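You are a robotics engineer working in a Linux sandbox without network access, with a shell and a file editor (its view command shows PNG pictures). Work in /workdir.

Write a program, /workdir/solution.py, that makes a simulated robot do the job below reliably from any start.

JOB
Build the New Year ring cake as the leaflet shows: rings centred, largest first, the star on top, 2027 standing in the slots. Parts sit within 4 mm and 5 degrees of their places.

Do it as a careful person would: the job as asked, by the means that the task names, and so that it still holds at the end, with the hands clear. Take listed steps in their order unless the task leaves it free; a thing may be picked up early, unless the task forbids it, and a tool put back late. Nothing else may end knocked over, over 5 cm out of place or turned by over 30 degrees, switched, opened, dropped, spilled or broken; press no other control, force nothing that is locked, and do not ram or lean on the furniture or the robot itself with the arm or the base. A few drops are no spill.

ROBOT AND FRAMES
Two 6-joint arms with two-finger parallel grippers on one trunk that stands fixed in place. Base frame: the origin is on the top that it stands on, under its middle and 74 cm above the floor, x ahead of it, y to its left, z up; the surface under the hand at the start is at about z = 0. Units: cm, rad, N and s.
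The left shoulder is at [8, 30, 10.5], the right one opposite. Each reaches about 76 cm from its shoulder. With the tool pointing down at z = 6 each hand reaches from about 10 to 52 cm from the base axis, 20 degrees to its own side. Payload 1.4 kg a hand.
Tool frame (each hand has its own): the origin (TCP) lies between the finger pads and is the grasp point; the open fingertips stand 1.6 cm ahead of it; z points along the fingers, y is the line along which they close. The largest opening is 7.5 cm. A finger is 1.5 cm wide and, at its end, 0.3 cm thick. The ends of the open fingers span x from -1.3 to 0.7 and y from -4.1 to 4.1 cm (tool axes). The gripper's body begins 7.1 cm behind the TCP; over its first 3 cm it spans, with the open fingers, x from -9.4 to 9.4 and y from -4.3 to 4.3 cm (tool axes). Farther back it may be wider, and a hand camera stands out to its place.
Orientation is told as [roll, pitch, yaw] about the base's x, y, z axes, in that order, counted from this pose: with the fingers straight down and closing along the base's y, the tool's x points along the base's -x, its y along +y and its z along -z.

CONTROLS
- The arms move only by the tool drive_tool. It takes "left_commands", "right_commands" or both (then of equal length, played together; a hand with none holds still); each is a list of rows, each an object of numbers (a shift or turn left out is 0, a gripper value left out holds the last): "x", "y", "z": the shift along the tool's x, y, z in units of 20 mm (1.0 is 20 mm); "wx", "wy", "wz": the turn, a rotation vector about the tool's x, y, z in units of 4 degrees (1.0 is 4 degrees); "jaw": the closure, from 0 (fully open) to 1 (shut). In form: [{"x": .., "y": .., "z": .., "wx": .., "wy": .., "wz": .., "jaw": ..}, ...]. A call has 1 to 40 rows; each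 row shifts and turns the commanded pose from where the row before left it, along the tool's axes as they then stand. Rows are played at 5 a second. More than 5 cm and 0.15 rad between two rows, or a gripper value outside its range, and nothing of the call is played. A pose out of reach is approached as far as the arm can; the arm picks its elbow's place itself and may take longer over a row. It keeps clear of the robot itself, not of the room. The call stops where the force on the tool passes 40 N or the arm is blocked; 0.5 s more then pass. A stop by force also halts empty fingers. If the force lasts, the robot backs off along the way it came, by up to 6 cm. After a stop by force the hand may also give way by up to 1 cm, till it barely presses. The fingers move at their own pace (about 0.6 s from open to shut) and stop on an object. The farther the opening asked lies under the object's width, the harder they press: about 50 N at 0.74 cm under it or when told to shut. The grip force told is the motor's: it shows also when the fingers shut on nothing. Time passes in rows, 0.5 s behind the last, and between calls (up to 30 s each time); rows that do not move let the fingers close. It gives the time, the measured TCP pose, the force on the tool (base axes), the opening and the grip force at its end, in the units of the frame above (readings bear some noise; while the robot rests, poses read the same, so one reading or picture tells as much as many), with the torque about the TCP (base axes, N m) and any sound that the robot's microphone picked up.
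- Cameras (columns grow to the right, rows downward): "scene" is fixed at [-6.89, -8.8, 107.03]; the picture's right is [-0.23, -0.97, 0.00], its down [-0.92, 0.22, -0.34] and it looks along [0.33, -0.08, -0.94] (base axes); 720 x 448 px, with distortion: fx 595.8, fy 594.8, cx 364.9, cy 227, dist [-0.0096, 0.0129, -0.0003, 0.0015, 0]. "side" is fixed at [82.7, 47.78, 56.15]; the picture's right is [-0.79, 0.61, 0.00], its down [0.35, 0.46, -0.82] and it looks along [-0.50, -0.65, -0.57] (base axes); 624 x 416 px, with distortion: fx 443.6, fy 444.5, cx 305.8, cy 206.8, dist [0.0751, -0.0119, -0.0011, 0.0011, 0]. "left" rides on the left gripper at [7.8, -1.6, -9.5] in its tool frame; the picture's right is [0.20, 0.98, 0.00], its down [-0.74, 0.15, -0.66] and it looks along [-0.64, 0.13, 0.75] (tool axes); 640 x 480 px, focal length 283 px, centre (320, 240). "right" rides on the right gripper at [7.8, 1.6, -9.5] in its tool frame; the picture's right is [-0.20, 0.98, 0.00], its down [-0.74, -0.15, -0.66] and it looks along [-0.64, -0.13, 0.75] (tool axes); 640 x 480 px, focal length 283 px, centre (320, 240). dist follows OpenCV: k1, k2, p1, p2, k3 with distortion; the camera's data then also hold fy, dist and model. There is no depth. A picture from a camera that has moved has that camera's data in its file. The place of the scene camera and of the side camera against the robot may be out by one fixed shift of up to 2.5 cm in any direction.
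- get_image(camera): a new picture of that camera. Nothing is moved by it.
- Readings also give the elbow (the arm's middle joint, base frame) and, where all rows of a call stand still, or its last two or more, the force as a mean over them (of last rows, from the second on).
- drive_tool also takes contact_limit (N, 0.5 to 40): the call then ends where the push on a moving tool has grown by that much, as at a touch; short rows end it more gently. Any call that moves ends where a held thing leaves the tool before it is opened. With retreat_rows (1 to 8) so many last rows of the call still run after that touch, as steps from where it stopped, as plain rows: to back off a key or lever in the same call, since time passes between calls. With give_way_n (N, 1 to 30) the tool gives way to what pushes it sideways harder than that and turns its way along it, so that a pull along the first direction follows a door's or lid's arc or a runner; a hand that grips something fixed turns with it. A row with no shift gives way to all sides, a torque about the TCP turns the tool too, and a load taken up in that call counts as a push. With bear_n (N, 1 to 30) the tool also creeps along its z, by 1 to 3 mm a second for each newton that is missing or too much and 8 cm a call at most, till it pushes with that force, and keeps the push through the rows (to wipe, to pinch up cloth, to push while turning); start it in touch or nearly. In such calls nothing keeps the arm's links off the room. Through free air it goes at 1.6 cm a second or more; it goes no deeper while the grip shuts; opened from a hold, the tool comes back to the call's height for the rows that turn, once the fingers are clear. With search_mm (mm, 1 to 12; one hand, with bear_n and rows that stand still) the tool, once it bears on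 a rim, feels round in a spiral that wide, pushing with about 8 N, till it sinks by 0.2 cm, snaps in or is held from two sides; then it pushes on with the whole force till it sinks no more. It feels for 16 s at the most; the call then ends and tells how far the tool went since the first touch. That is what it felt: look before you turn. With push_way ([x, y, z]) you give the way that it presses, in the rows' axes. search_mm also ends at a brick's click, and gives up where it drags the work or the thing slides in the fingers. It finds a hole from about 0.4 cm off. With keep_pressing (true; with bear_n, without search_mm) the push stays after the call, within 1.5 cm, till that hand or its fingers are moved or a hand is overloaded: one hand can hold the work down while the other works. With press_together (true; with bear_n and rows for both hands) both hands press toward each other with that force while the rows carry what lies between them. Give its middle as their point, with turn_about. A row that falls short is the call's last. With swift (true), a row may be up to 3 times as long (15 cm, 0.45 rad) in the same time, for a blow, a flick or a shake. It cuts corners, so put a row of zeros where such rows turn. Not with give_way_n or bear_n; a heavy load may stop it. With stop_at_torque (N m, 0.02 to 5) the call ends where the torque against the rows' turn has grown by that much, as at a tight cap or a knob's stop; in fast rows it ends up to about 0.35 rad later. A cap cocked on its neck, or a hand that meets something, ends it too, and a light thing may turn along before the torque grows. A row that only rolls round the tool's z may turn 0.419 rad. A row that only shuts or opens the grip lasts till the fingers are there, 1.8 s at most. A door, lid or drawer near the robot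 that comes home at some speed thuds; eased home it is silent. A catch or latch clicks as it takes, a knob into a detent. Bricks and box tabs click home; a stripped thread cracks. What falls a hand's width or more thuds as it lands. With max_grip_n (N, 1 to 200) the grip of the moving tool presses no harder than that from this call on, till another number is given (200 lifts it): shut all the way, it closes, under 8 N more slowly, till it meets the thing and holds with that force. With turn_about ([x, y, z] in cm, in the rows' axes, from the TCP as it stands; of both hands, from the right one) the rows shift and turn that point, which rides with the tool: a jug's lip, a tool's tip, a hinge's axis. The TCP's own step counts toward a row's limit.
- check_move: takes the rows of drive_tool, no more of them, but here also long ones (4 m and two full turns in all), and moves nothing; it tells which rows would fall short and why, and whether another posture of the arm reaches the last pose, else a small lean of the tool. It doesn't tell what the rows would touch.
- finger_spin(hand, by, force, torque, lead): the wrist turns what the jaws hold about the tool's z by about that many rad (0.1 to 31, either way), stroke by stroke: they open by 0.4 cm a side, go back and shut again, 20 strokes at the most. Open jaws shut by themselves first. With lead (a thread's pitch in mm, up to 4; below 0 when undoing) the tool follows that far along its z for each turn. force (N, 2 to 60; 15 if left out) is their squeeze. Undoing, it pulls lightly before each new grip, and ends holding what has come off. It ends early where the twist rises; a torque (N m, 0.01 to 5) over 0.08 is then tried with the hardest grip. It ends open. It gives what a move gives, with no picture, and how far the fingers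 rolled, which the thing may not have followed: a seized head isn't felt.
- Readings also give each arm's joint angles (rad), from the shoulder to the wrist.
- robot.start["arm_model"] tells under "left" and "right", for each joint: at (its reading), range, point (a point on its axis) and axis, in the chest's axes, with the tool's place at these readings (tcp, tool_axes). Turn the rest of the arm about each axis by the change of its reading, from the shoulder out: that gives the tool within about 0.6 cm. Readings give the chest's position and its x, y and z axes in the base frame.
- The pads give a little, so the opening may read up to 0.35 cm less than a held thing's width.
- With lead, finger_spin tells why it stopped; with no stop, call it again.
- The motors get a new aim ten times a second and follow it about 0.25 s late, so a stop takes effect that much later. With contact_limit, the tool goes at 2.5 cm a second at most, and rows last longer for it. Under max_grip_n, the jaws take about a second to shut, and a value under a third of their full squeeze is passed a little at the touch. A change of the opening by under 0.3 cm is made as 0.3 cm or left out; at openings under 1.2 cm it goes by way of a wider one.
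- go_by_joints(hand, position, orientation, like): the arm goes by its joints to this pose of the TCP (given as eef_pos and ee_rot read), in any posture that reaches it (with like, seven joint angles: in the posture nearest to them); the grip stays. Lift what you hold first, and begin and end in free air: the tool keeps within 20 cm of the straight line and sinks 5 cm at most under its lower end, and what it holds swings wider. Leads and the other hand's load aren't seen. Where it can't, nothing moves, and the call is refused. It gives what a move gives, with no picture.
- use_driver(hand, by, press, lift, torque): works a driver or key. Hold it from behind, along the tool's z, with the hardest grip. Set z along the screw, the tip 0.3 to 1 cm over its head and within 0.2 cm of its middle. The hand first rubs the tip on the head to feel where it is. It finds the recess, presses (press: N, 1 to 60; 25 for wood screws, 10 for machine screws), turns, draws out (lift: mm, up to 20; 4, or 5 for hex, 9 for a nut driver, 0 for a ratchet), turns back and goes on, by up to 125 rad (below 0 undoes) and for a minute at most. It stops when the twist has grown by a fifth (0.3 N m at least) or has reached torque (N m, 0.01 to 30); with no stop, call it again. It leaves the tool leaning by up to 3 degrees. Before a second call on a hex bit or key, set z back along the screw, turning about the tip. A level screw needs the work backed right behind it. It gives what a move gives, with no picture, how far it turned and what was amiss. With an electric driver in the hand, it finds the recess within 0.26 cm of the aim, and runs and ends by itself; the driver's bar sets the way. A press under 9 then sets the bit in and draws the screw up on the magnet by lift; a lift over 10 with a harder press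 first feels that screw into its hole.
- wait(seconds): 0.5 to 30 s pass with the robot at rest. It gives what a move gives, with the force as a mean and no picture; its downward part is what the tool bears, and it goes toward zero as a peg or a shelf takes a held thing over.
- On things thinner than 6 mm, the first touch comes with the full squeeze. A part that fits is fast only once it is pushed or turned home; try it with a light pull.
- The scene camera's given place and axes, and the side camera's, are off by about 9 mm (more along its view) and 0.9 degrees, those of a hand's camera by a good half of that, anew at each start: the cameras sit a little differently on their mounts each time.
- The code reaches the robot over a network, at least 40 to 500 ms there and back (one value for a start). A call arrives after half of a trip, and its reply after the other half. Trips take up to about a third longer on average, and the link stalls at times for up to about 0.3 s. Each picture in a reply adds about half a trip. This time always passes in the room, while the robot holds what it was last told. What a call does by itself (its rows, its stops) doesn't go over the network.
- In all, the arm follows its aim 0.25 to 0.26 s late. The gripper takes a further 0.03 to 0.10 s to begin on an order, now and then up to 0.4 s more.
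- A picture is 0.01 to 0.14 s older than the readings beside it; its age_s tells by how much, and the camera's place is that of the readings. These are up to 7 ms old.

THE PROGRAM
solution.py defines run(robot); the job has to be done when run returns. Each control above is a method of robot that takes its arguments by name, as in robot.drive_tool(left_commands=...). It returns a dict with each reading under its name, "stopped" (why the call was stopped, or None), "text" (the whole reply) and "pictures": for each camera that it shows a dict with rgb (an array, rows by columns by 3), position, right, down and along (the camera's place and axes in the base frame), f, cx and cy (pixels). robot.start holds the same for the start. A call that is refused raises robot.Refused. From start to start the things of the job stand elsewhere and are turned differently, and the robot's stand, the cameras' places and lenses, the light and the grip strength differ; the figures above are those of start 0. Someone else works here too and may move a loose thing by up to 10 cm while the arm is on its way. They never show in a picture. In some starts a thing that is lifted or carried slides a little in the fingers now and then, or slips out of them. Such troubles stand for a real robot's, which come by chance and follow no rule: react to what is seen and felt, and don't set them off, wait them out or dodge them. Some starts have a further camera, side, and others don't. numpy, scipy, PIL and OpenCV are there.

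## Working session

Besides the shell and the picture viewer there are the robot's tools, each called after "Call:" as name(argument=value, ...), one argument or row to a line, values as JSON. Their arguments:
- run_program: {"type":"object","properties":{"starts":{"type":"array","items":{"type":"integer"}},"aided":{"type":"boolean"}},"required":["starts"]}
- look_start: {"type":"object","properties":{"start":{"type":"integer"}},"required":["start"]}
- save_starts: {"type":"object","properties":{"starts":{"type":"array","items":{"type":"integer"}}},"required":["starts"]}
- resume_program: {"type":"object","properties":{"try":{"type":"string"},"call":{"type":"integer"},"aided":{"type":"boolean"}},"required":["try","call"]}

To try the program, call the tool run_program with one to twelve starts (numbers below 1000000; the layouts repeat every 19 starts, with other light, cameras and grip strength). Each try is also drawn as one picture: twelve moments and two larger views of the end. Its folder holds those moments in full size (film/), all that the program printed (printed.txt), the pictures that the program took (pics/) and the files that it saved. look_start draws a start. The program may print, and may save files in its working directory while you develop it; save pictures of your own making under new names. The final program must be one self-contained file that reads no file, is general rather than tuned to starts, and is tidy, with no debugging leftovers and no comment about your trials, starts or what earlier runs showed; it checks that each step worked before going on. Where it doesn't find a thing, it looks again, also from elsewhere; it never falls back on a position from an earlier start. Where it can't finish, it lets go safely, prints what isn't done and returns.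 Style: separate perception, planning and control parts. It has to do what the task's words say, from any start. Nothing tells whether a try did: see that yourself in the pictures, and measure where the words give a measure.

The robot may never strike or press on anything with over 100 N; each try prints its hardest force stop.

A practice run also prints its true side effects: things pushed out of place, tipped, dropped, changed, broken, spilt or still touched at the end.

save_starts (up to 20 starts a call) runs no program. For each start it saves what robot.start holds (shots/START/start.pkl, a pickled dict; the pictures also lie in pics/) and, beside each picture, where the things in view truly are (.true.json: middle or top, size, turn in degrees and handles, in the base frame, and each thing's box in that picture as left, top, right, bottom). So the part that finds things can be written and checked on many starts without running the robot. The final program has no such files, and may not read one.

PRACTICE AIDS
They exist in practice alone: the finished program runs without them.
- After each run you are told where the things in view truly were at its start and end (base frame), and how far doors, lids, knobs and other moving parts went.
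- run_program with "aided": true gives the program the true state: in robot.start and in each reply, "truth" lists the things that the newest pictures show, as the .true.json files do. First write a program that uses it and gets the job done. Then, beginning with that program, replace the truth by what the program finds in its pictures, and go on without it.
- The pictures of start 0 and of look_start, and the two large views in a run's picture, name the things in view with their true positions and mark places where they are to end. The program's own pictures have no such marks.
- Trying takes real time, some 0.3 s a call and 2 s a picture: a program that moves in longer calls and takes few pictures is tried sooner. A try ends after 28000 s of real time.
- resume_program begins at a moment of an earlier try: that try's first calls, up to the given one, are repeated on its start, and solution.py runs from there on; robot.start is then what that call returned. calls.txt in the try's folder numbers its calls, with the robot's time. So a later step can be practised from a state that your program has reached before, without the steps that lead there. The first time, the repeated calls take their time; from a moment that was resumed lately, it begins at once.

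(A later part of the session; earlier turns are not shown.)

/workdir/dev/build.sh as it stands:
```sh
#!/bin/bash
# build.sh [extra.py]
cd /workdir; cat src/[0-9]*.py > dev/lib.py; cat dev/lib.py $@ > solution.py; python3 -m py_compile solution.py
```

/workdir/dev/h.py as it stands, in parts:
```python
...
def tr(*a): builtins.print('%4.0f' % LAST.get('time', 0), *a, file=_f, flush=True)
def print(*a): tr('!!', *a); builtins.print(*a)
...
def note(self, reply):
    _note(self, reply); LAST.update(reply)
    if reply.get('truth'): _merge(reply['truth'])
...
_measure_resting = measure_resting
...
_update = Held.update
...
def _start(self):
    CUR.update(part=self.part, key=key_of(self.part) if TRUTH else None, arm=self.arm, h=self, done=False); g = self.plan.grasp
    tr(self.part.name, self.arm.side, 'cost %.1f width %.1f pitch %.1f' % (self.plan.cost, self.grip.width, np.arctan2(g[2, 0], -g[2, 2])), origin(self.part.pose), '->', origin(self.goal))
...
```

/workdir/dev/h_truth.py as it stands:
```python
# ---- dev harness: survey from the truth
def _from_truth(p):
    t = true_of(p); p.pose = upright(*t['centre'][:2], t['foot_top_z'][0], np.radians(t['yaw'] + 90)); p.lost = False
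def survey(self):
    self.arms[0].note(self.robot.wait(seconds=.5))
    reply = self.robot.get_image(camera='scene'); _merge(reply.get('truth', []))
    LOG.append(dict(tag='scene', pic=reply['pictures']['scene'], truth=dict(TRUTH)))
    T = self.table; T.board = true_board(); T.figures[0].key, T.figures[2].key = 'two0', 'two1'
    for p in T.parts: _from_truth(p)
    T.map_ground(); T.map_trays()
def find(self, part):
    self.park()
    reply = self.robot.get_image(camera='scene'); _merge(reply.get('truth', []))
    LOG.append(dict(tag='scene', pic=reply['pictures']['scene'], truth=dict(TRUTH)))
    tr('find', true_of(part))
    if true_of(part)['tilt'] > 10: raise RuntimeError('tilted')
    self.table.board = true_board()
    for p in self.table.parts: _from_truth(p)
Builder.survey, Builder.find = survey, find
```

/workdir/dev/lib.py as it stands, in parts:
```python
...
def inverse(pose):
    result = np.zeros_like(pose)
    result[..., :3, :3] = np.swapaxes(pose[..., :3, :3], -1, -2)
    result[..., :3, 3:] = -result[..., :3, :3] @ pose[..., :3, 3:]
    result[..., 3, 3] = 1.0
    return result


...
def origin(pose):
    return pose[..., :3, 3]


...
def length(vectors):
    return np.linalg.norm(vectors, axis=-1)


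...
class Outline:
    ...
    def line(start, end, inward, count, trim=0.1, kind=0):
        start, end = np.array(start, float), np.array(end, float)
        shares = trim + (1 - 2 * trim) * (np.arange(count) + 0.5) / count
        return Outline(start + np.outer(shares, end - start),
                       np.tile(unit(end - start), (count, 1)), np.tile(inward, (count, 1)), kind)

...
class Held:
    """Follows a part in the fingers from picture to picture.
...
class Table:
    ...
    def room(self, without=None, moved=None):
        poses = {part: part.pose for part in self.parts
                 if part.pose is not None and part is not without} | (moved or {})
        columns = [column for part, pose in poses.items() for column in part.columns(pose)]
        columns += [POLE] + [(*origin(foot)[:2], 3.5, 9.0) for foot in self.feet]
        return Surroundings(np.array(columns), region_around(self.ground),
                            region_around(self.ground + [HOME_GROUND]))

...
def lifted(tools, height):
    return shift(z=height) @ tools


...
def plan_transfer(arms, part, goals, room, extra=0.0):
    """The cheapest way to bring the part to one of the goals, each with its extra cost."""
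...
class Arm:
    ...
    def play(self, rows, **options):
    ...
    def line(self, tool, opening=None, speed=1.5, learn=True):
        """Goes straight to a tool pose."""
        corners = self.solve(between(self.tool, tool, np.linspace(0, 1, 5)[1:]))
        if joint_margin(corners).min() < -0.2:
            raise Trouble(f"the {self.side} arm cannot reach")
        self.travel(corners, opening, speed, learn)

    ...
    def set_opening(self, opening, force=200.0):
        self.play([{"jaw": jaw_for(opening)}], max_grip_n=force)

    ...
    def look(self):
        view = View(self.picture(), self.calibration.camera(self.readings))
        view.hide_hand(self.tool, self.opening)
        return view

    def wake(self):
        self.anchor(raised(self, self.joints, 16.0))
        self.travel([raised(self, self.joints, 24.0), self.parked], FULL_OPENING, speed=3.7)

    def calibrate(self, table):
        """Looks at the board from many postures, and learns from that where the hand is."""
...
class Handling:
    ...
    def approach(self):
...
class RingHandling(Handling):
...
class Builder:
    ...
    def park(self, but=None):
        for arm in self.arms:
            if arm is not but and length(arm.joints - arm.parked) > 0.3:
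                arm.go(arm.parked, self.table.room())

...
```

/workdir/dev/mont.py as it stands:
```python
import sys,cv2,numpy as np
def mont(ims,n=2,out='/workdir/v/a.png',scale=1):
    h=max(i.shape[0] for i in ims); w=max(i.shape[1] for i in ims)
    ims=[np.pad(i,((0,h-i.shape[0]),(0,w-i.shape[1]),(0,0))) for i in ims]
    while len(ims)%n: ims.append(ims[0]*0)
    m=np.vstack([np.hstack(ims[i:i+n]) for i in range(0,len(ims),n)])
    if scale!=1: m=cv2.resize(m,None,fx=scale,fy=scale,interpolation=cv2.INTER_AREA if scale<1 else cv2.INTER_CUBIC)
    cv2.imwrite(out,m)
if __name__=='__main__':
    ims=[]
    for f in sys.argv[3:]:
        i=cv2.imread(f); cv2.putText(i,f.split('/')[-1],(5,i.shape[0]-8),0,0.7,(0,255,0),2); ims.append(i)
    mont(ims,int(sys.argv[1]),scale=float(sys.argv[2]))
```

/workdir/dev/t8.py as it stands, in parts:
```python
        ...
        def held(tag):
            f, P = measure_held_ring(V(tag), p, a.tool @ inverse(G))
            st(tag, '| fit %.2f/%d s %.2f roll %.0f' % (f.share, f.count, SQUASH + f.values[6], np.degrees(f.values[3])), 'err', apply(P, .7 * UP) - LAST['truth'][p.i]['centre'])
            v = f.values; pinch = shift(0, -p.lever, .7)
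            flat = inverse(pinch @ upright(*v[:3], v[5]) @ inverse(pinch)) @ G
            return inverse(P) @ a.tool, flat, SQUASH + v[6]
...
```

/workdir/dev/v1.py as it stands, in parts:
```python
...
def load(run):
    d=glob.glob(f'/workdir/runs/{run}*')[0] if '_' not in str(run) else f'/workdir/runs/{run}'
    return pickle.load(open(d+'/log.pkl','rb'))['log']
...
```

```bash
cd /workdir; cat > dev/g1.py <<'EOF'
# ---- experiment: grip recipes
def st(a): return '%.2f/%.0f' % (a.opening, LAST[a.side + '_grip_force'])
def build(self):
    table = self.table
    for arm in self.arms: arm.wake()
    self.survey()
    recipes = [(7.5, 2), (6.5, None), (5, None), (4, None), (7.5, 4), (6, 2)]
    for k, part in enumerate(table.rings[:8]):
        plan = plan_transfer(self.arms[:1], part, part.pose[None] @ part.symmetries, table.room(part))
        if not np.isfinite(plan.cost): continue
        if plan.arm.start_up_cost:
            plan.arm.calibrate(table); plan = plan_transfer(self.arms[:1], part, part.pose[None] @ part.symmetries, table.room(part))
        h = RingHandling(table, part, plan); _start(h); a = h.arm
        try:
            h.approach()
            for j in range(4):
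                lim, fr = recipes[(k * 4 + j) % len(recipes)]
                t0 = LAST['time']; o = []
                try:
                    a.set_opening(0, lim); o.append('%.1fs ' % (LAST['time'] - t0) + st(a))
                    if fr: a.play([{}], max_grip_n=fr); o.append('fr ' + st(a))
                    for s in (1, 1, 3, 10):
                        a.note(self.robot.wait(seconds=s)); o.append(st(a))
                    h.held = Held(part, h.grip, plan.grasp, inverse(h.start @ plan.stance) @ a.tool)
                    v = a.look(); _update(h.held, v, a.tool); s = _update(h.held, v, a.tool); o.append('squash %.2f z %.2f fit %.2f' % (h.held.squash, h.held.values[2], s))
                except Trouble as e: o.append(str(e)[-90:])
                a.set_opening(3.0)
                f = _measure_resting(a.look(), part, h.start, .4)
                tr('R', lim, fr, *o, '| after %.2f' % f.share)
            a.line(lifted(a.tool, 3))
        except Trouble as e: tr('!!', e)
    self.park()
Builder.build = build
EOF
dev/build.sh dev/h.py dev/h_truth.py dev/g1.py
```

```text
(no output)
```

Call:
run_program(
  starts=[1,3,9],
  aided=true,
)

```text
start 1: the program ran to its end; ended at 852 s after 339 calls; force stops 0; side effects: none; picture: runs/027_start1/film.png
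truly, at the start (base frame, cm): slate cake board middle [40.4, -20.8, 1.0], turned -93.0 degrees; almond ring middle [23.5, 13.7, 1.1], turned -91.0 degrees; almond ring middle [44.8, -60.0, 1.1], turned -95.0 degrees; almond ring middle [39.5, 1.8, 1.1], turned -91.0 degrees; almond ring middle [32.3, -46.5, 1.1], turned -95.0 degrees; almond ring middle [25.7, -60.7, 1.1], turned -95.0 degrees; almond ring middle [42.9, 16.5, 1.1], turned -91.0 degrees; almond ring middle [23.5, 13.7, 1.1], turned -91.0 degrees; almond ring middle [44.8, -60.0, 1.1], turned -95.0 degrees; almond ring middle [39.5, 1.8, 1.1], turned -91.0 degrees; almond ring middle [32.3, -46.5, 1.1], turned -95.0 degrees; chocolate star topper middle [19.5, -1.2, 3.9], turned -91.0 degrees; chocolate figure two middle [19.8, -17.6, 3.7], turned -93.0 degrees; chocolate figure zero middle [19.1, -29.6, 3.7], turned -93.0 degrees; chocolate figure two middle [19.5, -23.6, 3.7], turned -93.0 degrees; chocolate figure seven middle [20.1, -11.7, 3.7], turned -93.0 degrees
truly, at the end (base frame, cm): slate cake board middle [40.4, -20.8, 1.0], turned -93.0 degrees; almond ring middle [23.7, 13.6, 1.1], turned -91.0 degrees; almond ring middle [45.0, -60.2, 1.1], turned -98.0 degrees; almond ring middle [39.9, 2.0, 1.1], turned -87.0 degrees; almond ring middle [32.5, -46.3, 1.1], turned -97.0 degrees; almond ring middle [30.7, -58.7, 1.1], turned -95.0 degrees; almond ring middle [42.9, 16.2, 1.1], turned -94.0 degrees; almond ring middle [23.5, 13.7, 1.1], turned -92.0 degrees; almond ring middle [44.7, -60.3, 1.1], turned -94.0 degrees; almond ring middle [39.6, 1.8, 1.1], turned -91.0 degrees; almond ring middle [32.3, -46.6, 1.1], turned -95.0 degrees; chocolate star topper middle [19.5, -1.2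, 3.9], turned -91.0 degrees; chocolate figure two middle [19.8, -17.6, 3.7], turned -93.0 degrees; chocolate figure zero middle [19.1, -29.6, 3.7], turned -93.0 degrees; chocolate figure two middle [19.5, -23.6, 3.7], turned -93.0 degrees; chocolate figure seven middle [20.1, -11.7, 3.7], turned -93.0 degrees

start 3: the program ran to its end; ended at 776 s after 341 calls; force stops 0; side effects: none; picture: runs/027_start3/film.png
truly, at the start (base frame, cm): slate cake board middle [41.5, -21.0, 1.0], turned -90.0 degrees; almond ring middle [29.1, 13.2, 1.1], turned -90.0 degrees; almond ring middle [46.2, -58.1, 1.1], turned -83.0 degrees; almond ring middle [45.5, 1.8, 1.1], turned -90.0 degrees; almond ring middle [31.3, -47.4, 1.1], turned -83.0 degrees; almond ring middle [27.6, -62.7, 1.1], turned -83.0 degrees; almond ring middle [48.4, 16.6, 1.1], turned -90.0 degrees; almond ring middle [29.1, 13.2, 1.1], turned -90.0 degrees; almond ring middle [46.2, -58.1, 1.1], turned -83.0 degrees; almond ring middle [45.5, 1.8, 1.1], turned -90.0 degrees; almond ring middle [31.3, -47.4, 1.1], turned -83.0 degrees; chocolate star topper middle [25.5, -1.8, 3.9], turned -90.0 degrees; chocolate figure two middle [19.0, -19.9, 3.7], turned -77.0 degrees; chocolate figure zero middle [21.7, -31.6, 3.7], turned -77.0 degrees; chocolate figure two middle [20.4, -25.7, 3.7], turned -77.0 degrees; chocolate figure seven middle [17.7, -14.1, 3.7], turned -77.0 degrees
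truly, at the end (base frame, cm): slate cake board middle [41.5, -21.0, 1.0], turned -90.0 degrees; almond ring middle [29.5, 13.2, 1.1], turned -87.0 degrees; almond ring middle [46.1, -58.0, 1.1], turned -85.0 degrees; almond ring middle [45.5, 2.0, 1.1], turned -91.0 degrees; almond ring middle [31.0, -47.4, 1.1], turned -81.0 degrees; almond ring middle [27.9, -62.6, 1.1], turned -81.0 degrees; almond ring middle [48.4, 16.6, 1.1], turned -90.0 degrees; almond ring middle [28.9, 13.3, 1.1], turned -89.0 degrees; almond ring middle [46.0, -58.2, 1.1], turned -88.0 degrees; almond ring middle [45.5, 1.8, 1.1], turned -90.0 degrees; almond ring middle [31.3, -47.4, 1.1], turned -83.0 degrees; chocolate star topper middle [25.5, -1.8, 3.9], turned -90.0 degrees; chocolate figure two middle [19.0, -19.9, 3.7], turned -77.0 degrees; chocolate figure zero middle [21.7, -31.6, 3.7], turned -77.0 degrees; chocolate figure two middle [20.4, -25.7, 3.7], turned -77.0 degrees; chocolate figure seven middle [17.7, -14.1, 3.7], turned -77.0 degrees

start 9: the program ran to its end; ended at 841 s after 326 calls; force stops 0; side effects: none; picture: runs/027_start9/film.png
truly, at the start (base frame, cm): slate cake board middle [42.9, -21.2, 1.0], turned -93.0 degrees; almond ring middle [29.4, 13.5, 1.1], turned -91.0 degrees; almond ring middle [52.7, -56.5, 1.1], turned -83.0 degrees; almond ring middle [45.6, 1.8, 1.1], turned -91.0 degrees; almond ring middle [37.8, -45.9, 1.1], turned -83.0 degrees; almond ring middle [34.2, -61.1, 1.1], turned -83.0 degrees; almond ring middle [48.7, 16.6, 1.1], turned -91.0 degrees; almond ring middle [29.4, 13.5, 1.1], turned -91.0 degrees; almond ring middle [52.7, -56.5, 1.1], turned -83.0 degrees; almond ring middle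 [45.6, 1.8, 1.1], turned -91.0 degrees; almond ring middle [37.8, -45.9, 1.1], turned -83.0 degrees; chocolate star topper middle [25.5, -1.4, 3.9], turned -91.0 degrees; chocolate figure two middle [22.2, -19.1, 3.7], turned -104.0 degrees; chocolate figure zero middle [19.3, -30.8, 3.7], turned -104.0 degrees; chocolate figure two middle [20.7, -24.9, 3.7], turned -104.0 degrees; chocolate figure seven middle [23.6, -13.3, 3.7], turned -104.0 degrees
truly, at the end (base frame, cm): slate cake board middle [42.9, -21.2, 1.0], turned -93.0 degrees; almond ring middle [29.5, 13.8, 1.1], turned -90.0 degrees; almond ring middle [53.0, -56.6, 1.1], turned -80.0 degrees; almond ring middle [45.2, 2.2, 1.1], turned -93.0 degrees; almond ring middle [37.9, -46.0, 1.1], turned -80.0 degrees; almond ring middle [33.9, -61.5, 1.1], turned -81.0 degrees; almond ring middle [48.6, 16.8, 1.1], turned -91.0 degrees; almond ring middle [29.4, 13.7, 1.1], turned -93.0 degrees; almond ring middle [52.6, -56.8, 1.1], turned -83.0 degrees; almond ring middle [45.4, 2.0, 1.1], turned -91.0 degrees; almond ring middle [37.6, -46.0, 1.1], turned -83.0 degrees; chocolate star topper middle [25.3, -1.1, 3.9], turned -91.0 degrees; chocolate figure two middle [22.2, -19.1, 3.7], turned -104.0 degrees; chocolate figure zero middle [19.3, -30.8, 3.7], turned -104.0 degrees; chocolate figure two middle [20.7, -24.9, 3.7], turned -104.0 degrees; chocolate figure seven middle [23.6, -13.3, 3.7], turned -104.0 degrees
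```

```bash
cd /workdir; for r in runs/027*; do echo == $r; grep -E ' R |!!|cost' $r/trace.txt | cut -c6-150; done
```

```text
== runs/027_start1
the 16.0 cm ring right cost 2.8 width 1.5 pitch -0.3 [23.5 13.7  0.4] -> [23.5 13.7  0.4]
R 7.5 2 2.0s 1.46/5 fr 1.44/4 1.40/2 1.40/2 1.40/2 1.40/2 squash 0.90 z 0.12 fit 0.78 | after 0.82
R 6.5 None 3.1s 1.40/3 1.36/4 1.36/3 1.32/4 1.32/3 squash 0.87 z 0.10 fit 0.75 | after 0.82
R 5 None 3.3s 1.42/3 1.40/2 1.40/2 1.40/2 1.40/2 squash 0.91 z 0.06 fit 0.80 | after 0.81
R 4 None 2.7s 1.46/3 1.40/3 1.38/3 1.36/1 1.36/2 squash 0.89 z -0.01 fit 0.76 | after 0.81
the 14.8 cm ring right cost 3.2 width 1.5 pitch -0.3 [ 44.8 -60.    0.4] -> [ 44.8 -60.    0.4]
R 7.5 4 2.1s 1.30/6 fr 1.26/5 1.24/3 1.24/2 1.24/3 1.16/4 squash 0.88 z 0.05 fit 0.61 | after 0.92
R 6 2 2.7s 1.30/6 fr 1.24/4 1.22/2 1.22/2 1.22/2 1.22/2 squash 0.91 z 0.15 fit 0.87 | after 0.92
R 7.5 2 2.9s 1.30/4 fr 1.20/4 1.20/2 1.20/2 1.20/2 1.20/3 squash 0.89 z 0.14 fit 0.86 | after 0.90
R 6.5 None 2.8s 1.28/5 1.16/4 1.16/4 1.16/4 1.16/4 squash 0.87 z 0.15 fit 0.83 | after 0.91
the 13.6 cm ring right cost 2.3 width 1.5 pitch -0.2 [39.5  1.8  0.4] -> [39.5  1.8  0.4]
R 5 None 2.2s 1.36/4 1.22/4 1.20/3 1.20/3 1.20/3 squash 0.87 z 0.15 fit 0.83 | after 0.89
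R 4 None 3.4s 1.26/2 1.24/2 1.24/2 1.24/2 1.24/2 squash 0.91 z -0.14 fit 0.86 | after 0.89
R 7.5 4 3.4s 1.20/6 fr 1.18/4 1.16/3 1.16/4 1.16/4 1.16/4 squash 0.87 z -0.14 fit 0.83 | after 0.90
R 6 2 3.4s 1.24/2 fr 1.24/2 1.24/2 1.24/2 1.24/2 1.24/2 squash 0.90 z -0.18 fit 0.85 | after 0.90
the 12.4 cm ring right cost 2.0 width 1.5 pitch -0.1 [ 32.3 -46.5   0.4] -> [ 32.3 -46.5   0.4]
R 7.5 2 2.2s 1.36/6 fr 1.32/4 1.30/3 1.30/3 1.28/3 1.28/2 squash 0.89 z 0.21 fit 0.90 | after 0.93
R 6.5 None 2.6s 1.34/6 1.26/14 1.20/5 1.20/5 1.20/4 squash 0.85 z 0.19 fit 0.89 | after 0.93
R 5 None 2.8s 1.36/5 1.24/2 1.24/4 1.22/4 1.22/4 squash 0.86 z 0.18 fit 0.93 | after 0.91
R 4 None 2.9s 1.34/6 1.28/3 1.28/3 1.26/2 1.26/2 squash 0.89 z 0.19 fit 0.94 | after 0.91
the 11.2 cm ring right cost 2.1 width 1.5 pitch -0.1 [ 25.7 -60.7   0.4] -> [ 25.7 -60.7   0.4]
!! the 11.2 cm ring has moved
the 10.0 cm ring right cost 5.6 width 1.5 pitch -0.6 [42.9 16.5  0.4] -> [42.9 16.5  0.4]
R 5 None 2.0s 1.48/5 1.36/3 1.38/4 1.38/3 1.36/3 squash 0.89 z -0.02 fit 0.85 | after 0.83
R 4 None 2.7s 1.48/6 1.44/3 1.36/3 1.36/4 1.36/3 squash 0.88 z -0.01 fit 0.88 | after 0.80
R 7.5 4 2.6s 1.46/6 fr 1.42/4 1.36/2 1.36/3 1.36/3 1.36/3 squash 0.89 z -0.12 fit 0.87 | after 0.81
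R 6 2 3.2s 1.36/4 fr 1.34/2 1.32/2 1.32/2 1.32/2 1.32/2 squash 0.90 z -0.38 fit 0.87 | after 0.82
the 8.8 cm ring right cost 2.4 width 1.5 pitch -0.1 [23.5 13.7  0.4] -> [23.5 13.7  0.4]
R 7.5 2 2.2s 1.24/6 fr 1.20/4 1.20/3 1.20/3 1.20/2 1.18/2 squash 0.87 z 0.11 fit 0.93 | after 0.89
R 6.5 None 3.6s 1.20/3 1.18/3 1.18/3 1.18/3 1.18/3 squash 0.87 z 0.13 fit 0.90 | after 0.89
R 5 None 2.6s 1.28/5 1.12/27 1.08/4 1.08/5 1.08/5 squash 0.81 z 0.13 fit 0.90 | after 0.88
R 4 None 3.5s 1.16/3 1.16/3 1.16/3 1.16/3 1.16/3 squash 0.85 z 0.15 fit 0.90 | after 0.89
the 7.6 cm ring right cost 2.2 width 1.5 pitch -0.2 [ 44.8 -60.    0.4] -> [ 44.8 -60.    0.4]
R 7.5 4 2.0s 1.46/5 fr 1.32/4 1.34/5 1.34/4 1.34/4 1.34/4 squash 0.85 z -0.06 fit 0.89 | after 0.91
R 6 2 2.6s 1.52/4 fr 1.40/4 1.38/4 1.38/4 1.38/4 1.36/3 squash 0.86 z 0.08 fit 0.91 | after 0.90
R 7.5 2 2.4s 1.44/16 fr 1.36/4 1.36/4 1.36/4 1.36/3 1.36/3 squash 0.86 z -0.00 fit 0.91 | after 0.90
R 6.5 None 2.8s 1.52/3 1.40/4 1.40/3 1.40/3 1.40/3 squash 0.88 z 0.02 fit 0.93 | after 0.86
== runs/027_start3
the 16.0 cm ring right cost 3.0 width 1.5 pitch -0.3 [29.1 13.2  0.4] -> [29.1 13.2  0.4]
R 7.5 2 2.7s 1.33/4 fr 1.33/4 1.31/4 1.31/3 1.31/2 1.31/3 squash 0.87 z 0.14 fit 0.79 | after 0.80
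R 6.5 None 2.7s 1.40/3 1.39/2 1.33/4 1.33/2 1.33/2 squash 0.88 z 0.06 fit 0.80 | after 0.82
R 5 None 2.1s 1.49/3 1.40/2 1.40/2 1.33/2 1.33/2 squash 0.88 z 0.16 fit 0.75 | after 0.84
R 4 None 2.9s 1.24/4 1.22/3 1.22/3 1.22/3 1.22/3 squash 0.87 z -0.53 fit 0.82 | after 0.87
the 14.8 cm ring right cost 3.0 width 1.5 pitch -0.3 [ 46.2 -58.1   0.4] -> [ 46.2 -58.1   0.4]
R 7.5 4 2.0s 1.30/8 fr 1.24/6 1.21/4 1.21/3 1.21/3 1.19/3 squash 0.88 z -0.06 fit 0.52 | after 0.85
R 6 2 2.4s 1.31/7 fr 1.26/4 1.24/3 1.24/2 1.24/2 1.24/2 squash 0.90 z -0.33 fit 0.81 | after 0.85
R 7.5 2 2.4s 1.30/8 fr 1.22/3 1.22/3 1.22/2 1.22/3 1.22/2 squash 0.89 z -0.34 fit 0.81 | after 0.84
R 6.5 None 2.9s 1.28/3 1.26/5 1.22/3 1.21/3 1.21/3 squash 0.88 z -0.36 fit 0.81 | after 0.83
the 13.6 cm ring right cost 3.3 width 1.5 pitch -0.3 [45.5  1.8  0.4] -> [45.5  1.8  0.4]
R 5 None 2.0s 1.49/4 1.39/3 1.39/2 1.37/2 1.37/2 squash 0.89 z -0.01 fit 0.82 | after 0.83
R 4 None 2.1s 1.40/4 1.40/2 1.39/2 1.39/2 1.39/1 squash 0.90 z -0.01 fit 0.81 | after 0.87
R 7.5 4 2.2s 1.48/5 fr 1.44/3 1.37/3 1.37/3 1.35/3 1.35/2 squash 0.88 z 0.00 fit 0.84 | after 0.86
R 6 2 2.2s 1.46/6 fr 1.42/4 1.40/1 1.39/2 1.39/2 1.39/3 squash 0.88 z 0.05 fit 0.53 | after 0.84
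the 12.4 cm ring right cost 2.0 width 1.5 pitch -0.1 [ 31.3 -47.4   0.4] -> [ 31.3 -47.4   0.4]
R 7.5 2 2.0s 1.33/8 fr 1.21/3 1.21/4 1.21/4 1.21/4 1.22/3 squash 0.86 z 0.16 fit 0.90 | after 0.97
R 6.5 None 2.4s 1.33/6 1.21/2 1.19/5 1.19/4 1.19/5 squash 0.85 z 0.06 fit 0.86 | after 0.94
R 5 None 3.0s 1.31/3 1.30/2 1.30/2 1.30/2 1.30/2 squash 0.90 z 0.17 fit 0.92 | after 0.95
R 4 None 2.2s 1.44/3 1.33/2 1.33/1 1.33/2 1.33/2 squash 0.92 z 0.15 fit 0.93 | after 0.97
the 11.2 cm ring right cost 2.1 width 1.5 pitch -0.1 [ 27.6 -62.7   0.4] -> [ 27.6 -62.7   0.4]
R 7.5 4 2.0s 1.28/7 fr 1.22/4 1.21/4 1.21/3 1.21/3 1.21/3 squash 0.86 z -0.52 fit 0.92 | after 0.88
R 6 2 2.4s 1.17/3 fr 0.79/3 0.77/3 0.77/2 0.77/2 0.77/2 squash 0.92 z -1.02 fit 0.95 | after 0.86
R 7.5 2 2.8s 0.00/7 fr 0.00/7 0.00/6 0.00/7 0.00/7 0.00/8 squash 1.00 z -1.19 fit 0.94 | after 0.92
R 6.5 None 2.8s 0.00/8 0.00/8 0.00/8 0.00/9 0.00/8 squash 1.00 z -1.20 fit 0.94 | after 0.89
the 8.8 cm ring right cost 2.8 width 1.5 pitch -0.1 [29.1 13.2  0.4] -> [29.1 13.2  0.4]
R 7.5 2 1.8s 1.40/7 fr 1.35/4 1.33/4 1.33/3 1.33/4 1.33/3 squash 0.85 z 0.05 fit 0.92 | after 0.89
R 6.5 None 2.1s 1.51/4 1.39/3 1.39/3 1.39/3 1.39/3 squash 0.87 z 0.25 fit 0.90 | after 0.89
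R 5 None 2.1s 1.48/5 1.31/3 1.33/4 1.33/4 1.33/3 squash 0.85 z 0.18 fit 0.89 | after 0.90
R 4 None 2.1s 1.51/4 1.33/3 1.33/4 1.35/4 1.35/3 squash 0.85 z 0.18 fit 0.88 | after 0.92
the 7.6 cm ring right cost 2.0 width 1.5 pitch -0.1 [ 46.2 -58.1   0.4] -> [ 46.2 -58.1   0.4]
R 7.5 4 2.0s 1.28/7 fr 1.22/3 1.21/3 1.21/3 1.21/3 1.21/4 squash 0.87 z -0.14 fit 0.97 | after 0.92
R 6 2 2.9s 1.21/4 fr 1.21/4 1.21/3 1.21/4 1.21/3 1.19/3 squash 0.87 z -0.17 fit 0.95 | after 0.92
R 7.5 2 2.3s 1.26/5 fr 1.22/4 1.22/4 1.22/4 1.21/3 1.21/3 squash 0.87 z -0.09 fit 0.95 | after 0.88
R 6.5 None 2.3s 1.28/5 1.08/2 1.08/6 1.08/5 1.08/5 squash 0.78 z -0.08 fit 0.95 | after 0.80
== runs/027_start9
the 16.0 cm ring right cost 2.8 width 1.5 pitch -0.3 [29.4 13.5  0.4] -> [29.4 13.5  0.4]
R 7.5 2 2.5s 1.40/4 fr 1.38/4 1.38/3 1.38/3 1.38/3 1.35/3 squash 0.89 z 0.07 fit 0.79 | after 0.59
R 6.5 None 3.3s 1.40/3 1.40/2 1.38/4 1.35/2 1.35/2 squash 0.88 z 0.05 fit 0.77 | after 0.79
R 5 None 3.2s 1.43/3 1.40/2 1.40/2 1.40/2 1.40/2 squash 0.92 z 0.09 fit 0.79 | after 0.61
R 4 None 3.2s 1.40/3 1.38/2 1.38/2 1.38/2 1.38/2 squash 0.91 z 0.08 fit 0.82 | after 0.84
!! the right arm cannot reach
the 14.8 cm ring right cost 3.4 width 1.5 pitch -0.4 [ 52.7 -56.5   0.4] -> [ 52.7 -56.5   0.4]
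R 7.5 4 2.0s 1.48/4 fr 1.38/4 1.35/2 1.35/2 1.35/2 1.35/1 squash 0.92 z -0.48 fit 0.84 | after 0.86
R 6 2 3.4s 1.35/3 fr 1.33/2 1.33/2 1.33/2 1.33/2 1.33/2 squash 0.91 z -0.47 fit 0.83 | after 0.86
R 7.5 2 3.6s 1.35/5 fr 1.33/4 1.30/3 1.30/2 1.30/2 1.30/2 squash 0.89 z -0.43 fit 0.82 | after 0.85
R 6.5 None 3.4s 1.35/3 1.30/4 1.30/3 1.27/2 1.27/2 squash 0.89 z -0.47 fit 0.83 | after 0.85
the 13.6 cm ring right cost 2.9 width 1.5 pitch -0.3 [45.6  1.8  0.4] -> [45.6  1.8  0.4]
R 5 None 2.2s 1.33/6 1.25/2 1.20/3 1.20/3 1.17/3 squash 0.85 z 0.05 fit 0.83 | after 0.84
R 4 None 3.4s 1.27/3 1.25/3 1.25/2 1.25/2 1.25/2 squash 0.89 z -0.32 fit 0.85 | after 0.84
R 7.5 4 3.5s 1.22/3 fr 1.20/4 1.20/3 1.20/2 1.17/3 1.17/3 squash 0.88 z -0.59 fit 0.83 | after 0.87
R 6 2 2.8s 1.30/6 fr 1.25/3 1.22/2 1.22/2 1.22/2 1.22/2 squash 0.90 z -0.56 fit 0.83 | after 0.88
the 12.4 cm ring right cost 2.0 width 1.5 pitch -0.1 [ 37.8 -45.9   0.4] -> [ 37.8 -45.9   0.4]
R 7.5 2 2.1s 1.51/4 fr 1.40/4 1.38/2 1.38/3 1.38/2 1.38/2 squash 0.91 z -0.03 fit 0.89 | after 0.90
R 6.5 None 3.2s 1.43/3 1.38/5 1.38/3 1.38/2 1.35/3 squash 0.89 z 0.11 fit 0.90 | after 0.91
R 5 None 2.5s 1.51/3 1.43/2 1.43/2 1.43/2 1.43/2 squash 0.92 z 0.13 fit 0.91 | after 0.91
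R 4 None 3.3s 1.43/3 1.40/3 1.40/2 1.40/2 1.40/2 squash 0.91 z 0.12 fit 0.88 | after 0.93
the 11.2 cm ring right cost 2.1 width 1.5 pitch -0.1 [ 34.2 -61.1   0.4] -> [ 34.2 -61.1   0.4]
R 7.5 4 2.0s 1.33/6 fr 1.27/4 1.25/3 1.25/2 1.17/4 1.17/5 squash 0.85 z 0.07 fit 0.93 | after 0.87
R 6 2 3.4s 1.27/2 fr 1.27/2 1.25/2 1.25/2 1.25/2 1.25/2 squash 0.90 z 0.08 fit 0.76 | after 0.88
R 7.5 2 3.4s 1.22/4 fr 1.22/4 1.22/4 1.22/4 1.22/4 1.20/3 squash 0.86 z -0.01 fit 0.90 | after 0.87
R 6.5 None 3.4s 1.25/4 1.22/3 1.22/4 1.22/3 1.22/2 squash 0.88 z 0.00 fit 0.76 | after 0.87
the 8.8 cm ring right cost 3.5 width 1.5 pitch -0.1 [29.4 13.5  0.4] -> [29.4 13.5  0.4]
R 7.5 2 2.4s 1.40/4 fr 1.38/4 1.38/3 1.38/3 1.38/3 1.38/3 squash 0.88 z -0.19 fit 0.88 | after 0.82
R 6.5 None 2.8s 1.48/6 1.35/4 1.35/4 1.35/4 1.35/4 squash 0.85 z 0.10 fit 0.88 | after 0.84
R 5 None 3.2s 1.43/2 1.43/2 1.43/3 1.43/2 1.43/2 squash 0.89 z 0.14 fit 0.86 | after 0.78
R 4 None 2.6s 1.51/5 1.38/4 1.35/3 1.35/3 1.35/3 squash 0.87 z 0.11 fit 0.88 | after 0.82
the 7.6 cm ring right cost 2.8 width 1.5 pitch -0.3 [ 52.7 -56.5   0.4] -> [ 52.7 -56.5   0.4]
R 7.5 4 2.1s 1.48/5 fr 1.43/2 1.40/2 1.40/2 1.40/2 1.40/3 squash 0.88 z 0.06 fit 0.93 | after 0.93
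R 6 2 2.7s 1.46/2 fr 1.43/3 1.40/2 1.40/2 1.40/3 1.40/3 squash 0.88 z 0.10 fit 0.92 | after 0.91
R 7.5 2 3.3s 1.40/4 fr 1.38/4 1.38/3 1.38/3 1.38/4 1.38/4 squash 0.86 z 0.10 fit 0.90 | after 0.90
R 6.5 None 3.2s 1.38/5 1.35/5 1.35/4 1.35/4 1.35/4 squash 0.85 z 0.08 fit 0.90 | after 0.89
```

```bash
cd /workdir/dev; cat > g2.py <<'EOF'
from v1 import *
for run in ['025_start1','025_start3','025_start6','026_start2','026_start7','026_start9']:
    L=load(run);print(run)
    for i,e in enumerate(L):
        if 'held' in e and 'held' not in L[i-1] and e['part']<8:
            p=L[i-1]; 
            # planned pick z = hover z - 2.5
            print('  ring',e['part'],'z before %.2f after %.2f'%(e['held'][2],e['after'][2]),'tool drop from hover %.2f'%(p['tool'][2,3]-e['tool'][2,3]),'xy',origin(e['tool']-p['tool'])[:2],'open',e['opening'],'r %.0f'%length(origin(e['tool'])[:2]-(6,-30 if e['side']=='right' else 30)), 'y %.2f'%e['after'][1])
EOF
python3 g2.py
```

```text
025_start1
  ring 0 z before -0.06 after 0.02 tool drop from hover 2.48 xy [0.12 0.06] open 1.36 r 51 y -0.00
  ring 1 z before -0.06 after 0.16 tool drop from hover 2.37 xy [ 0.01 -0.11] open 1.16 r 51 y -0.05
  ring 2 z before 0.12 after 0.19 tool drop from hover 1.56 xy [0.26 0.37] open 1.24 r 50 y -0.03
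  ring 3 z before 0.11 after 0.18 tool drop from hover 2.25 xy [ 0.05 -0.01] open 1.34 r 34 y -0.04
  ring 3 z before -0.01 after -0.01 tool drop from hover 2.27 xy [ 0.08 -0.16] open 1.2 r 42 y -0.00
025_start3
  ring 0 z before 0.05 after 0.17 tool drop from hover 2.42 xy [ 0.14 -0.08] open 1.39 r 52 y -0.01
  ring 1 z before 0.16 after -0.02 tool drop from hover 2.63 xy [-0.25 -0.15] open 1.31 r 52 y -0.00
  ring 2 z before 0.10 after 0.17 tool drop from hover 2.58 xy [ 0.06 -0.07] open 1.3 r 51 y -0.02
  ring 3 z before -0.11 after -0.10 tool drop from hover 2.52 xy [-0.05  0.13] open 1.19 r 34 y 0.00
  ring 3 z before -0.01 after 0.01 tool drop from hover 2.37 xy [ 0.04 -0.18] open 1.31 r 44 y 0.01
  ring 4 z before 0.13 after 0.01 tool drop from hover 2.61 xy [0.08 0.44] open 1.35 r 41 y 0.01
025_start6
  ring 0 z before 0.04 after 0.13 tool drop from hover 2.49 xy [0.11 0.02] open 1.2 r 49 y -0.07
  ring 1 z before -0.05 after 0.12 tool drop from hover 2.42 xy [0.26 0.2 ] open 1.18 r 56 y -0.01
  ring 2 z before 0.18 after 0.14 tool drop from hover 2.52 xy [0.11 0.03] open 1.34 r 48 y 0.02
  ring 2 z before -0.07 after -0.16 tool drop from hover 1.98 xy [0.03 0.04] open 1.25 r 39 y -0.01
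  ring 3 z before 0.04 after 0.03 tool drop from hover 2.70 xy [-0.01  0.  ] open 1.33 r 41 y -0.03
  ring 4 z before 0.09 after 0.11 tool drop from hover 2.75 xy [-0.12  0.01] open 1.22 r 43 y -0.02
  ring 5 z before -0.09 after 0.06 tool drop from hover 2.59 xy [-0.14 -0.29] open 1.34 r 56 y -0.04
  ring 5 z before 0.07 after 0.17 tool drop from hover 2.43 xy [0.02 0.05] open 1.34 r 36 y -0.00
  ring 6 z before -0.06 after 0.12 tool drop from hover 2.65 xy [-0.1  -0.04] open 1.46 r 43 y -0.05
  ring 7 z before 0.14 after 0.01 tool drop from hover 3.61 xy [-0.43  0.42] open 1.3 r 54 y -0.09
026_start2
  ring 0 z before 0.06 after -0.15 tool drop from hover 2.55 xy [-0.06 -0.08] open 1.29 r 24 y -0.04
  ring 1 z before 0.09 after -0.17 tool drop from hover 2.25 xy [-0.06  0.09] open 1.14 r 48 y -0.09
  ring 1 z before -0.07 after 0.03 tool drop from hover 2.69 xy [0.03 0.14] open 1.18 r 46 y -0.01
  ring 2 z before 0.08 after 0.00 tool drop from hover 2.50 xy [-0.02 -0.26] open 1.25 r 36 y -0.07
  ring 3 z before 0.12 after 0.14 tool drop from hover 2.54 xy [-0.12  0.03] open 1.25 r 34 y 0.01
  ring 4 z before 0.08 after -0.04 tool drop from hover 2.58 xy [-0.17  0.05] open 1.25 r 26 y -0.06
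  ring 5 z before -0.03 after 0.03 tool drop from hover 2.59 xy [-0.09  0.12] open 1.29 r 37 y -0.10
  ring 6 z before 0.07 after 0.08 tool drop from hover 2.45 xy [-0.01  0.07] open 1.41 r 20 y 0.01
  ring 7 z before 0.04 after 0.06 tool drop from hover 2.66 xy [-0.16 -0.16] open 1.39 r 44 y -0.02
  ring 7 z before 0.09 after 0.02 tool drop from hover 2.50 xy [0.42 0.11] open 1.27 r 43 y -0.06
  ring 7 z before -0.11 after -0.10 tool drop from hover 2.18 xy [0.02 0.21] open 1.29 r 41 y -0.01
026_start7
  ring 0 z before -0.03 after 0.16 tool drop from hover 2.36 xy [0.38 0.03] open 1.35 r 52 y -0.07
  ring 1 z before 0.04 after 0.04 tool drop from hover 2.27 xy [0.15 0.26] open 1.26 r 57 y 0.00
  ring 1 z before 0.02 after -0.21 tool drop from hover 2.41 xy [-0.   -0.21] open 1.11 r 55 y 0.00
  ring 2 z before 0.04 after 0.13 tool drop from hover 2.49 xy [0.1  0.06] open 1.2 r 51 y -0.11
  ring 3 z before 0.04 after -0.06 tool drop from hover 2.45 xy [0.46 0.02] open 1.35 r 40 y -0.04
  ring 4 z before -0.02 after -0.02 tool drop from hover 2.57 xy [0.03 0.21] open 1.26 r 42 y -0.08
  ring 5 z before -0.09 after -0.55 tool drop from hover 1.76 xy [ 0.23 -0.31] open 1.14 r 47 y -0.00
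  ring 5 z before -0.00 after -0.02 tool drop from hover 2.49 xy [ 0.09 -0.01] open 1.35 r 57 y -0.00
  ring 6 z before 0.06 after 0.08 tool drop from hover 2.63 xy [ 0.22 -0.09] open 1.38 r 50 y -0.05
  ring 7 z before 0.16 after 0.10 tool drop from hover 2.67 xy [-0.02  0.22] open 1.38 r 53 y -0.08
026_start9
  ring 0 z before -0.05 after 0.06 tool drop from hover 1.36 xy [0.25 0.46] open 1.35 r 52 y -0.05
  ring 1 z before -0.36 after -0.64 tool drop from hover 2.56 xy [0.01 0.18] open 1.27 r 55 y 0.03
  ring 1 z before -0.01 after 0.02 tool drop from hover 2.62 xy [-0.1  -0.25] open 1.35 r 54 y -0.02
  ring 1 z before -0.09 after -0.15 tool drop from hover 2.37 xy [0.02 0.1 ] open 1.2 r 46 y -0.08
  ring 2 z before 0.07 after -0.02 tool drop from hover 2.53 xy [ 0.28 -0.24] open 1.25 r 52 y -0.07
  ring 3 z before 0.05 after -0.01 tool drop from hover 2.77 xy [0.03 0.04] open 1.25 r 38 y -0.04
  ring 4 z before 0.04 after -0.12 tool drop from hover 2.47 xy [0.01 0.01] open 1.2 r 44 y -0.04
  ring 4 z before -0.01 after -0.27 tool drop from hover 2.11 xy [-0.08  0.07] open 1.3 r 44 y 0.02
  ring 4 z before 0.22 after 0.04 tool drop from hover 2.66 xy [-0.15 -0.14] open 1.27 r 44 y 0.01
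  ring 5 z before 0.03 after 0.01 tool drop from hover 2.43 xy [ 0.09 -0.09] open 1.35 r 55 y -0.02
  ring 5 z before -0.03 after -0.05 tool drop from hover 2.36 xy [ 0.09 -0.12] open 1.25 r 42 y -0.08
  ring 5 z before 0.08 after -0.10 tool drop from hover 2.17 xy [0.24 0.28] open 1.33 r 42 y -0.07
  ring 6 z before -0.05 after -0.01 tool drop from hover 2.38 xy [-0.01  0.15] open 1.35 r 50 y -0.03
  ring 7 z before 0.02 after -0.06 tool drop from hover 2.51 xy [0.15 0.07] open 1.35 r 52 y -0.07
  ring 7 z before 0.01 after -0.09 tool drop from hover 2.62 xy [-0.03 -0.21] open 1.3 r 52 y -0.10
```

```bash
cd /workdir; grep -A6 'the 10.0 cm ring left' runs/026_start7/trace.txt | cut -c1-150 | head -8;  grep -A4 'the 16.0 cm ring right' runs/026_start9/trace.txt | cut -c1-150 | head -5; sed -n '/^ 117 the 14.8/,+4p' runs/026_start9/trace.txt | cut -c1-150; sed -n '/^ 1[23][0-9]\.[0-9] s/p' runs/026_start9/calls.txt | head; awk '$2>120 && $2<140' runs/026_start9/calls.txt
```

```text
 412 the 10.0 cm ring left cost 14.2 width 1.5 pitch -0.1 [48.8 15.7  0.4] -> [41.9 12.5  0.4]
 422     #68 rest 1.5  0.89/168 step [-0.25  0.38 -0.28] err [-0.23  0.37 -0.28] T1/0 
 425     #69 rest 0.4  0.89/155 step [ 0.08 -0.14  0.02] err [-0.17  0.23 -0.25] T0/0 
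 433     #70 held 0.91 1.14/5 [-0.18 -0.   -0.55 -0.    0.04  0.01  0.85] err [-0.2  -0.64 -0.18] T1/1 OFF [ 4.5  36.24] z-7.9 T1 Y0
 439     #71 held 0.84 1.14/5 [-0.19 -0.03 -0.55  0.03  0.05  0.02  0.87] err [-0.18 -0.18 -0.01] T35/38 OFF [ 4.2  37.04] z-6.7 T38 Y-4
 444     #72 held 0.84 1.14/4 [-0.19 -0.04 -0.54  0.03  0.06  0.02  0.87] err [-0.08 -0.21 -0.11] T35/38 OFF [-3.2  33.34] z-7.2 T38 Y41
 450     #73 held 0.89 1.14/4 [-0.19 -0.02 -0.52  0.02  0.06  0.03  0.87] err [-0.03 -0.31 -0.2 ] T3/3 OFF [-2.   32.74] z-7.8 T3 Y45
  49 the 16.0 cm ring right cost 2.5 width 1.5 pitch -0.3 [29.4 13.5  0.4] -> [ 45.4  -21.33   1.2 ]
  58     #10 rest 1.5  0.86/207 step [0.04 0.58 0.62] err [0.05 0.56 0.62] T1/0 
  66     #11 rest 0.4  0.85/183 step [ 0.12 -0.16  0.  ] err [0.17 0.4  0.62] T1/0 
  74     #12 held 0.78 1.35/3 [-0.1  -0.05  0.06 -0.02  0.02 -0.01  0.88] err [-0.22  0.98  0.52] T1/0 
  82     #13 held 0.85 1.33/3 [-0.09 -0.06  0.02 -0.01  0.02 -0.    0.89] err [0.08 0.51 1.32] T66/65 
 117 the 14.8 cm ring right cost 3.1 width 1.5 pitch -0.4 [ 52.7 -56.5   0.4] -> [ 45.4  -21.33   2.6 ]
 121     #20 rest 1.5  0.88/217 step [-0.37 -0.76 -0.23] err [-0.37 -0.75 -0.23] T1/0 
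 129     #21 rest 0.4  0.89/194 step [-0.06  0.06  0.12] err [-0.43 -0.69 -0.12] T1/0 
 138     #22 held 0.84 1.27/4 [ 0.13  0.03 -0.64  0.02  0.   -0.    0.9 ] err [-0.05 -0.01 -0.39] T1/1 
 146 !! the right arm was stopped: stopped in row 11 (right hand): the held thing left the tool; the commanded pose is now the measured one
64 121.3 s drive_tool
65 121.6 s get_image
66 124.2 s drive_tool
67 125.4 s drive_tool
68 126.6 s drive_tool
69 127.8 s drive_tool
70 129.1 s drive_tool
71 129.4 s get_image
72 131.8 s drive_tool
73 133.0 s drive_tool
74 134.2 s drive_tool
75 136.4 s drive_tool
76 137.5 s drive_tool
77 137.7 s get_image
```

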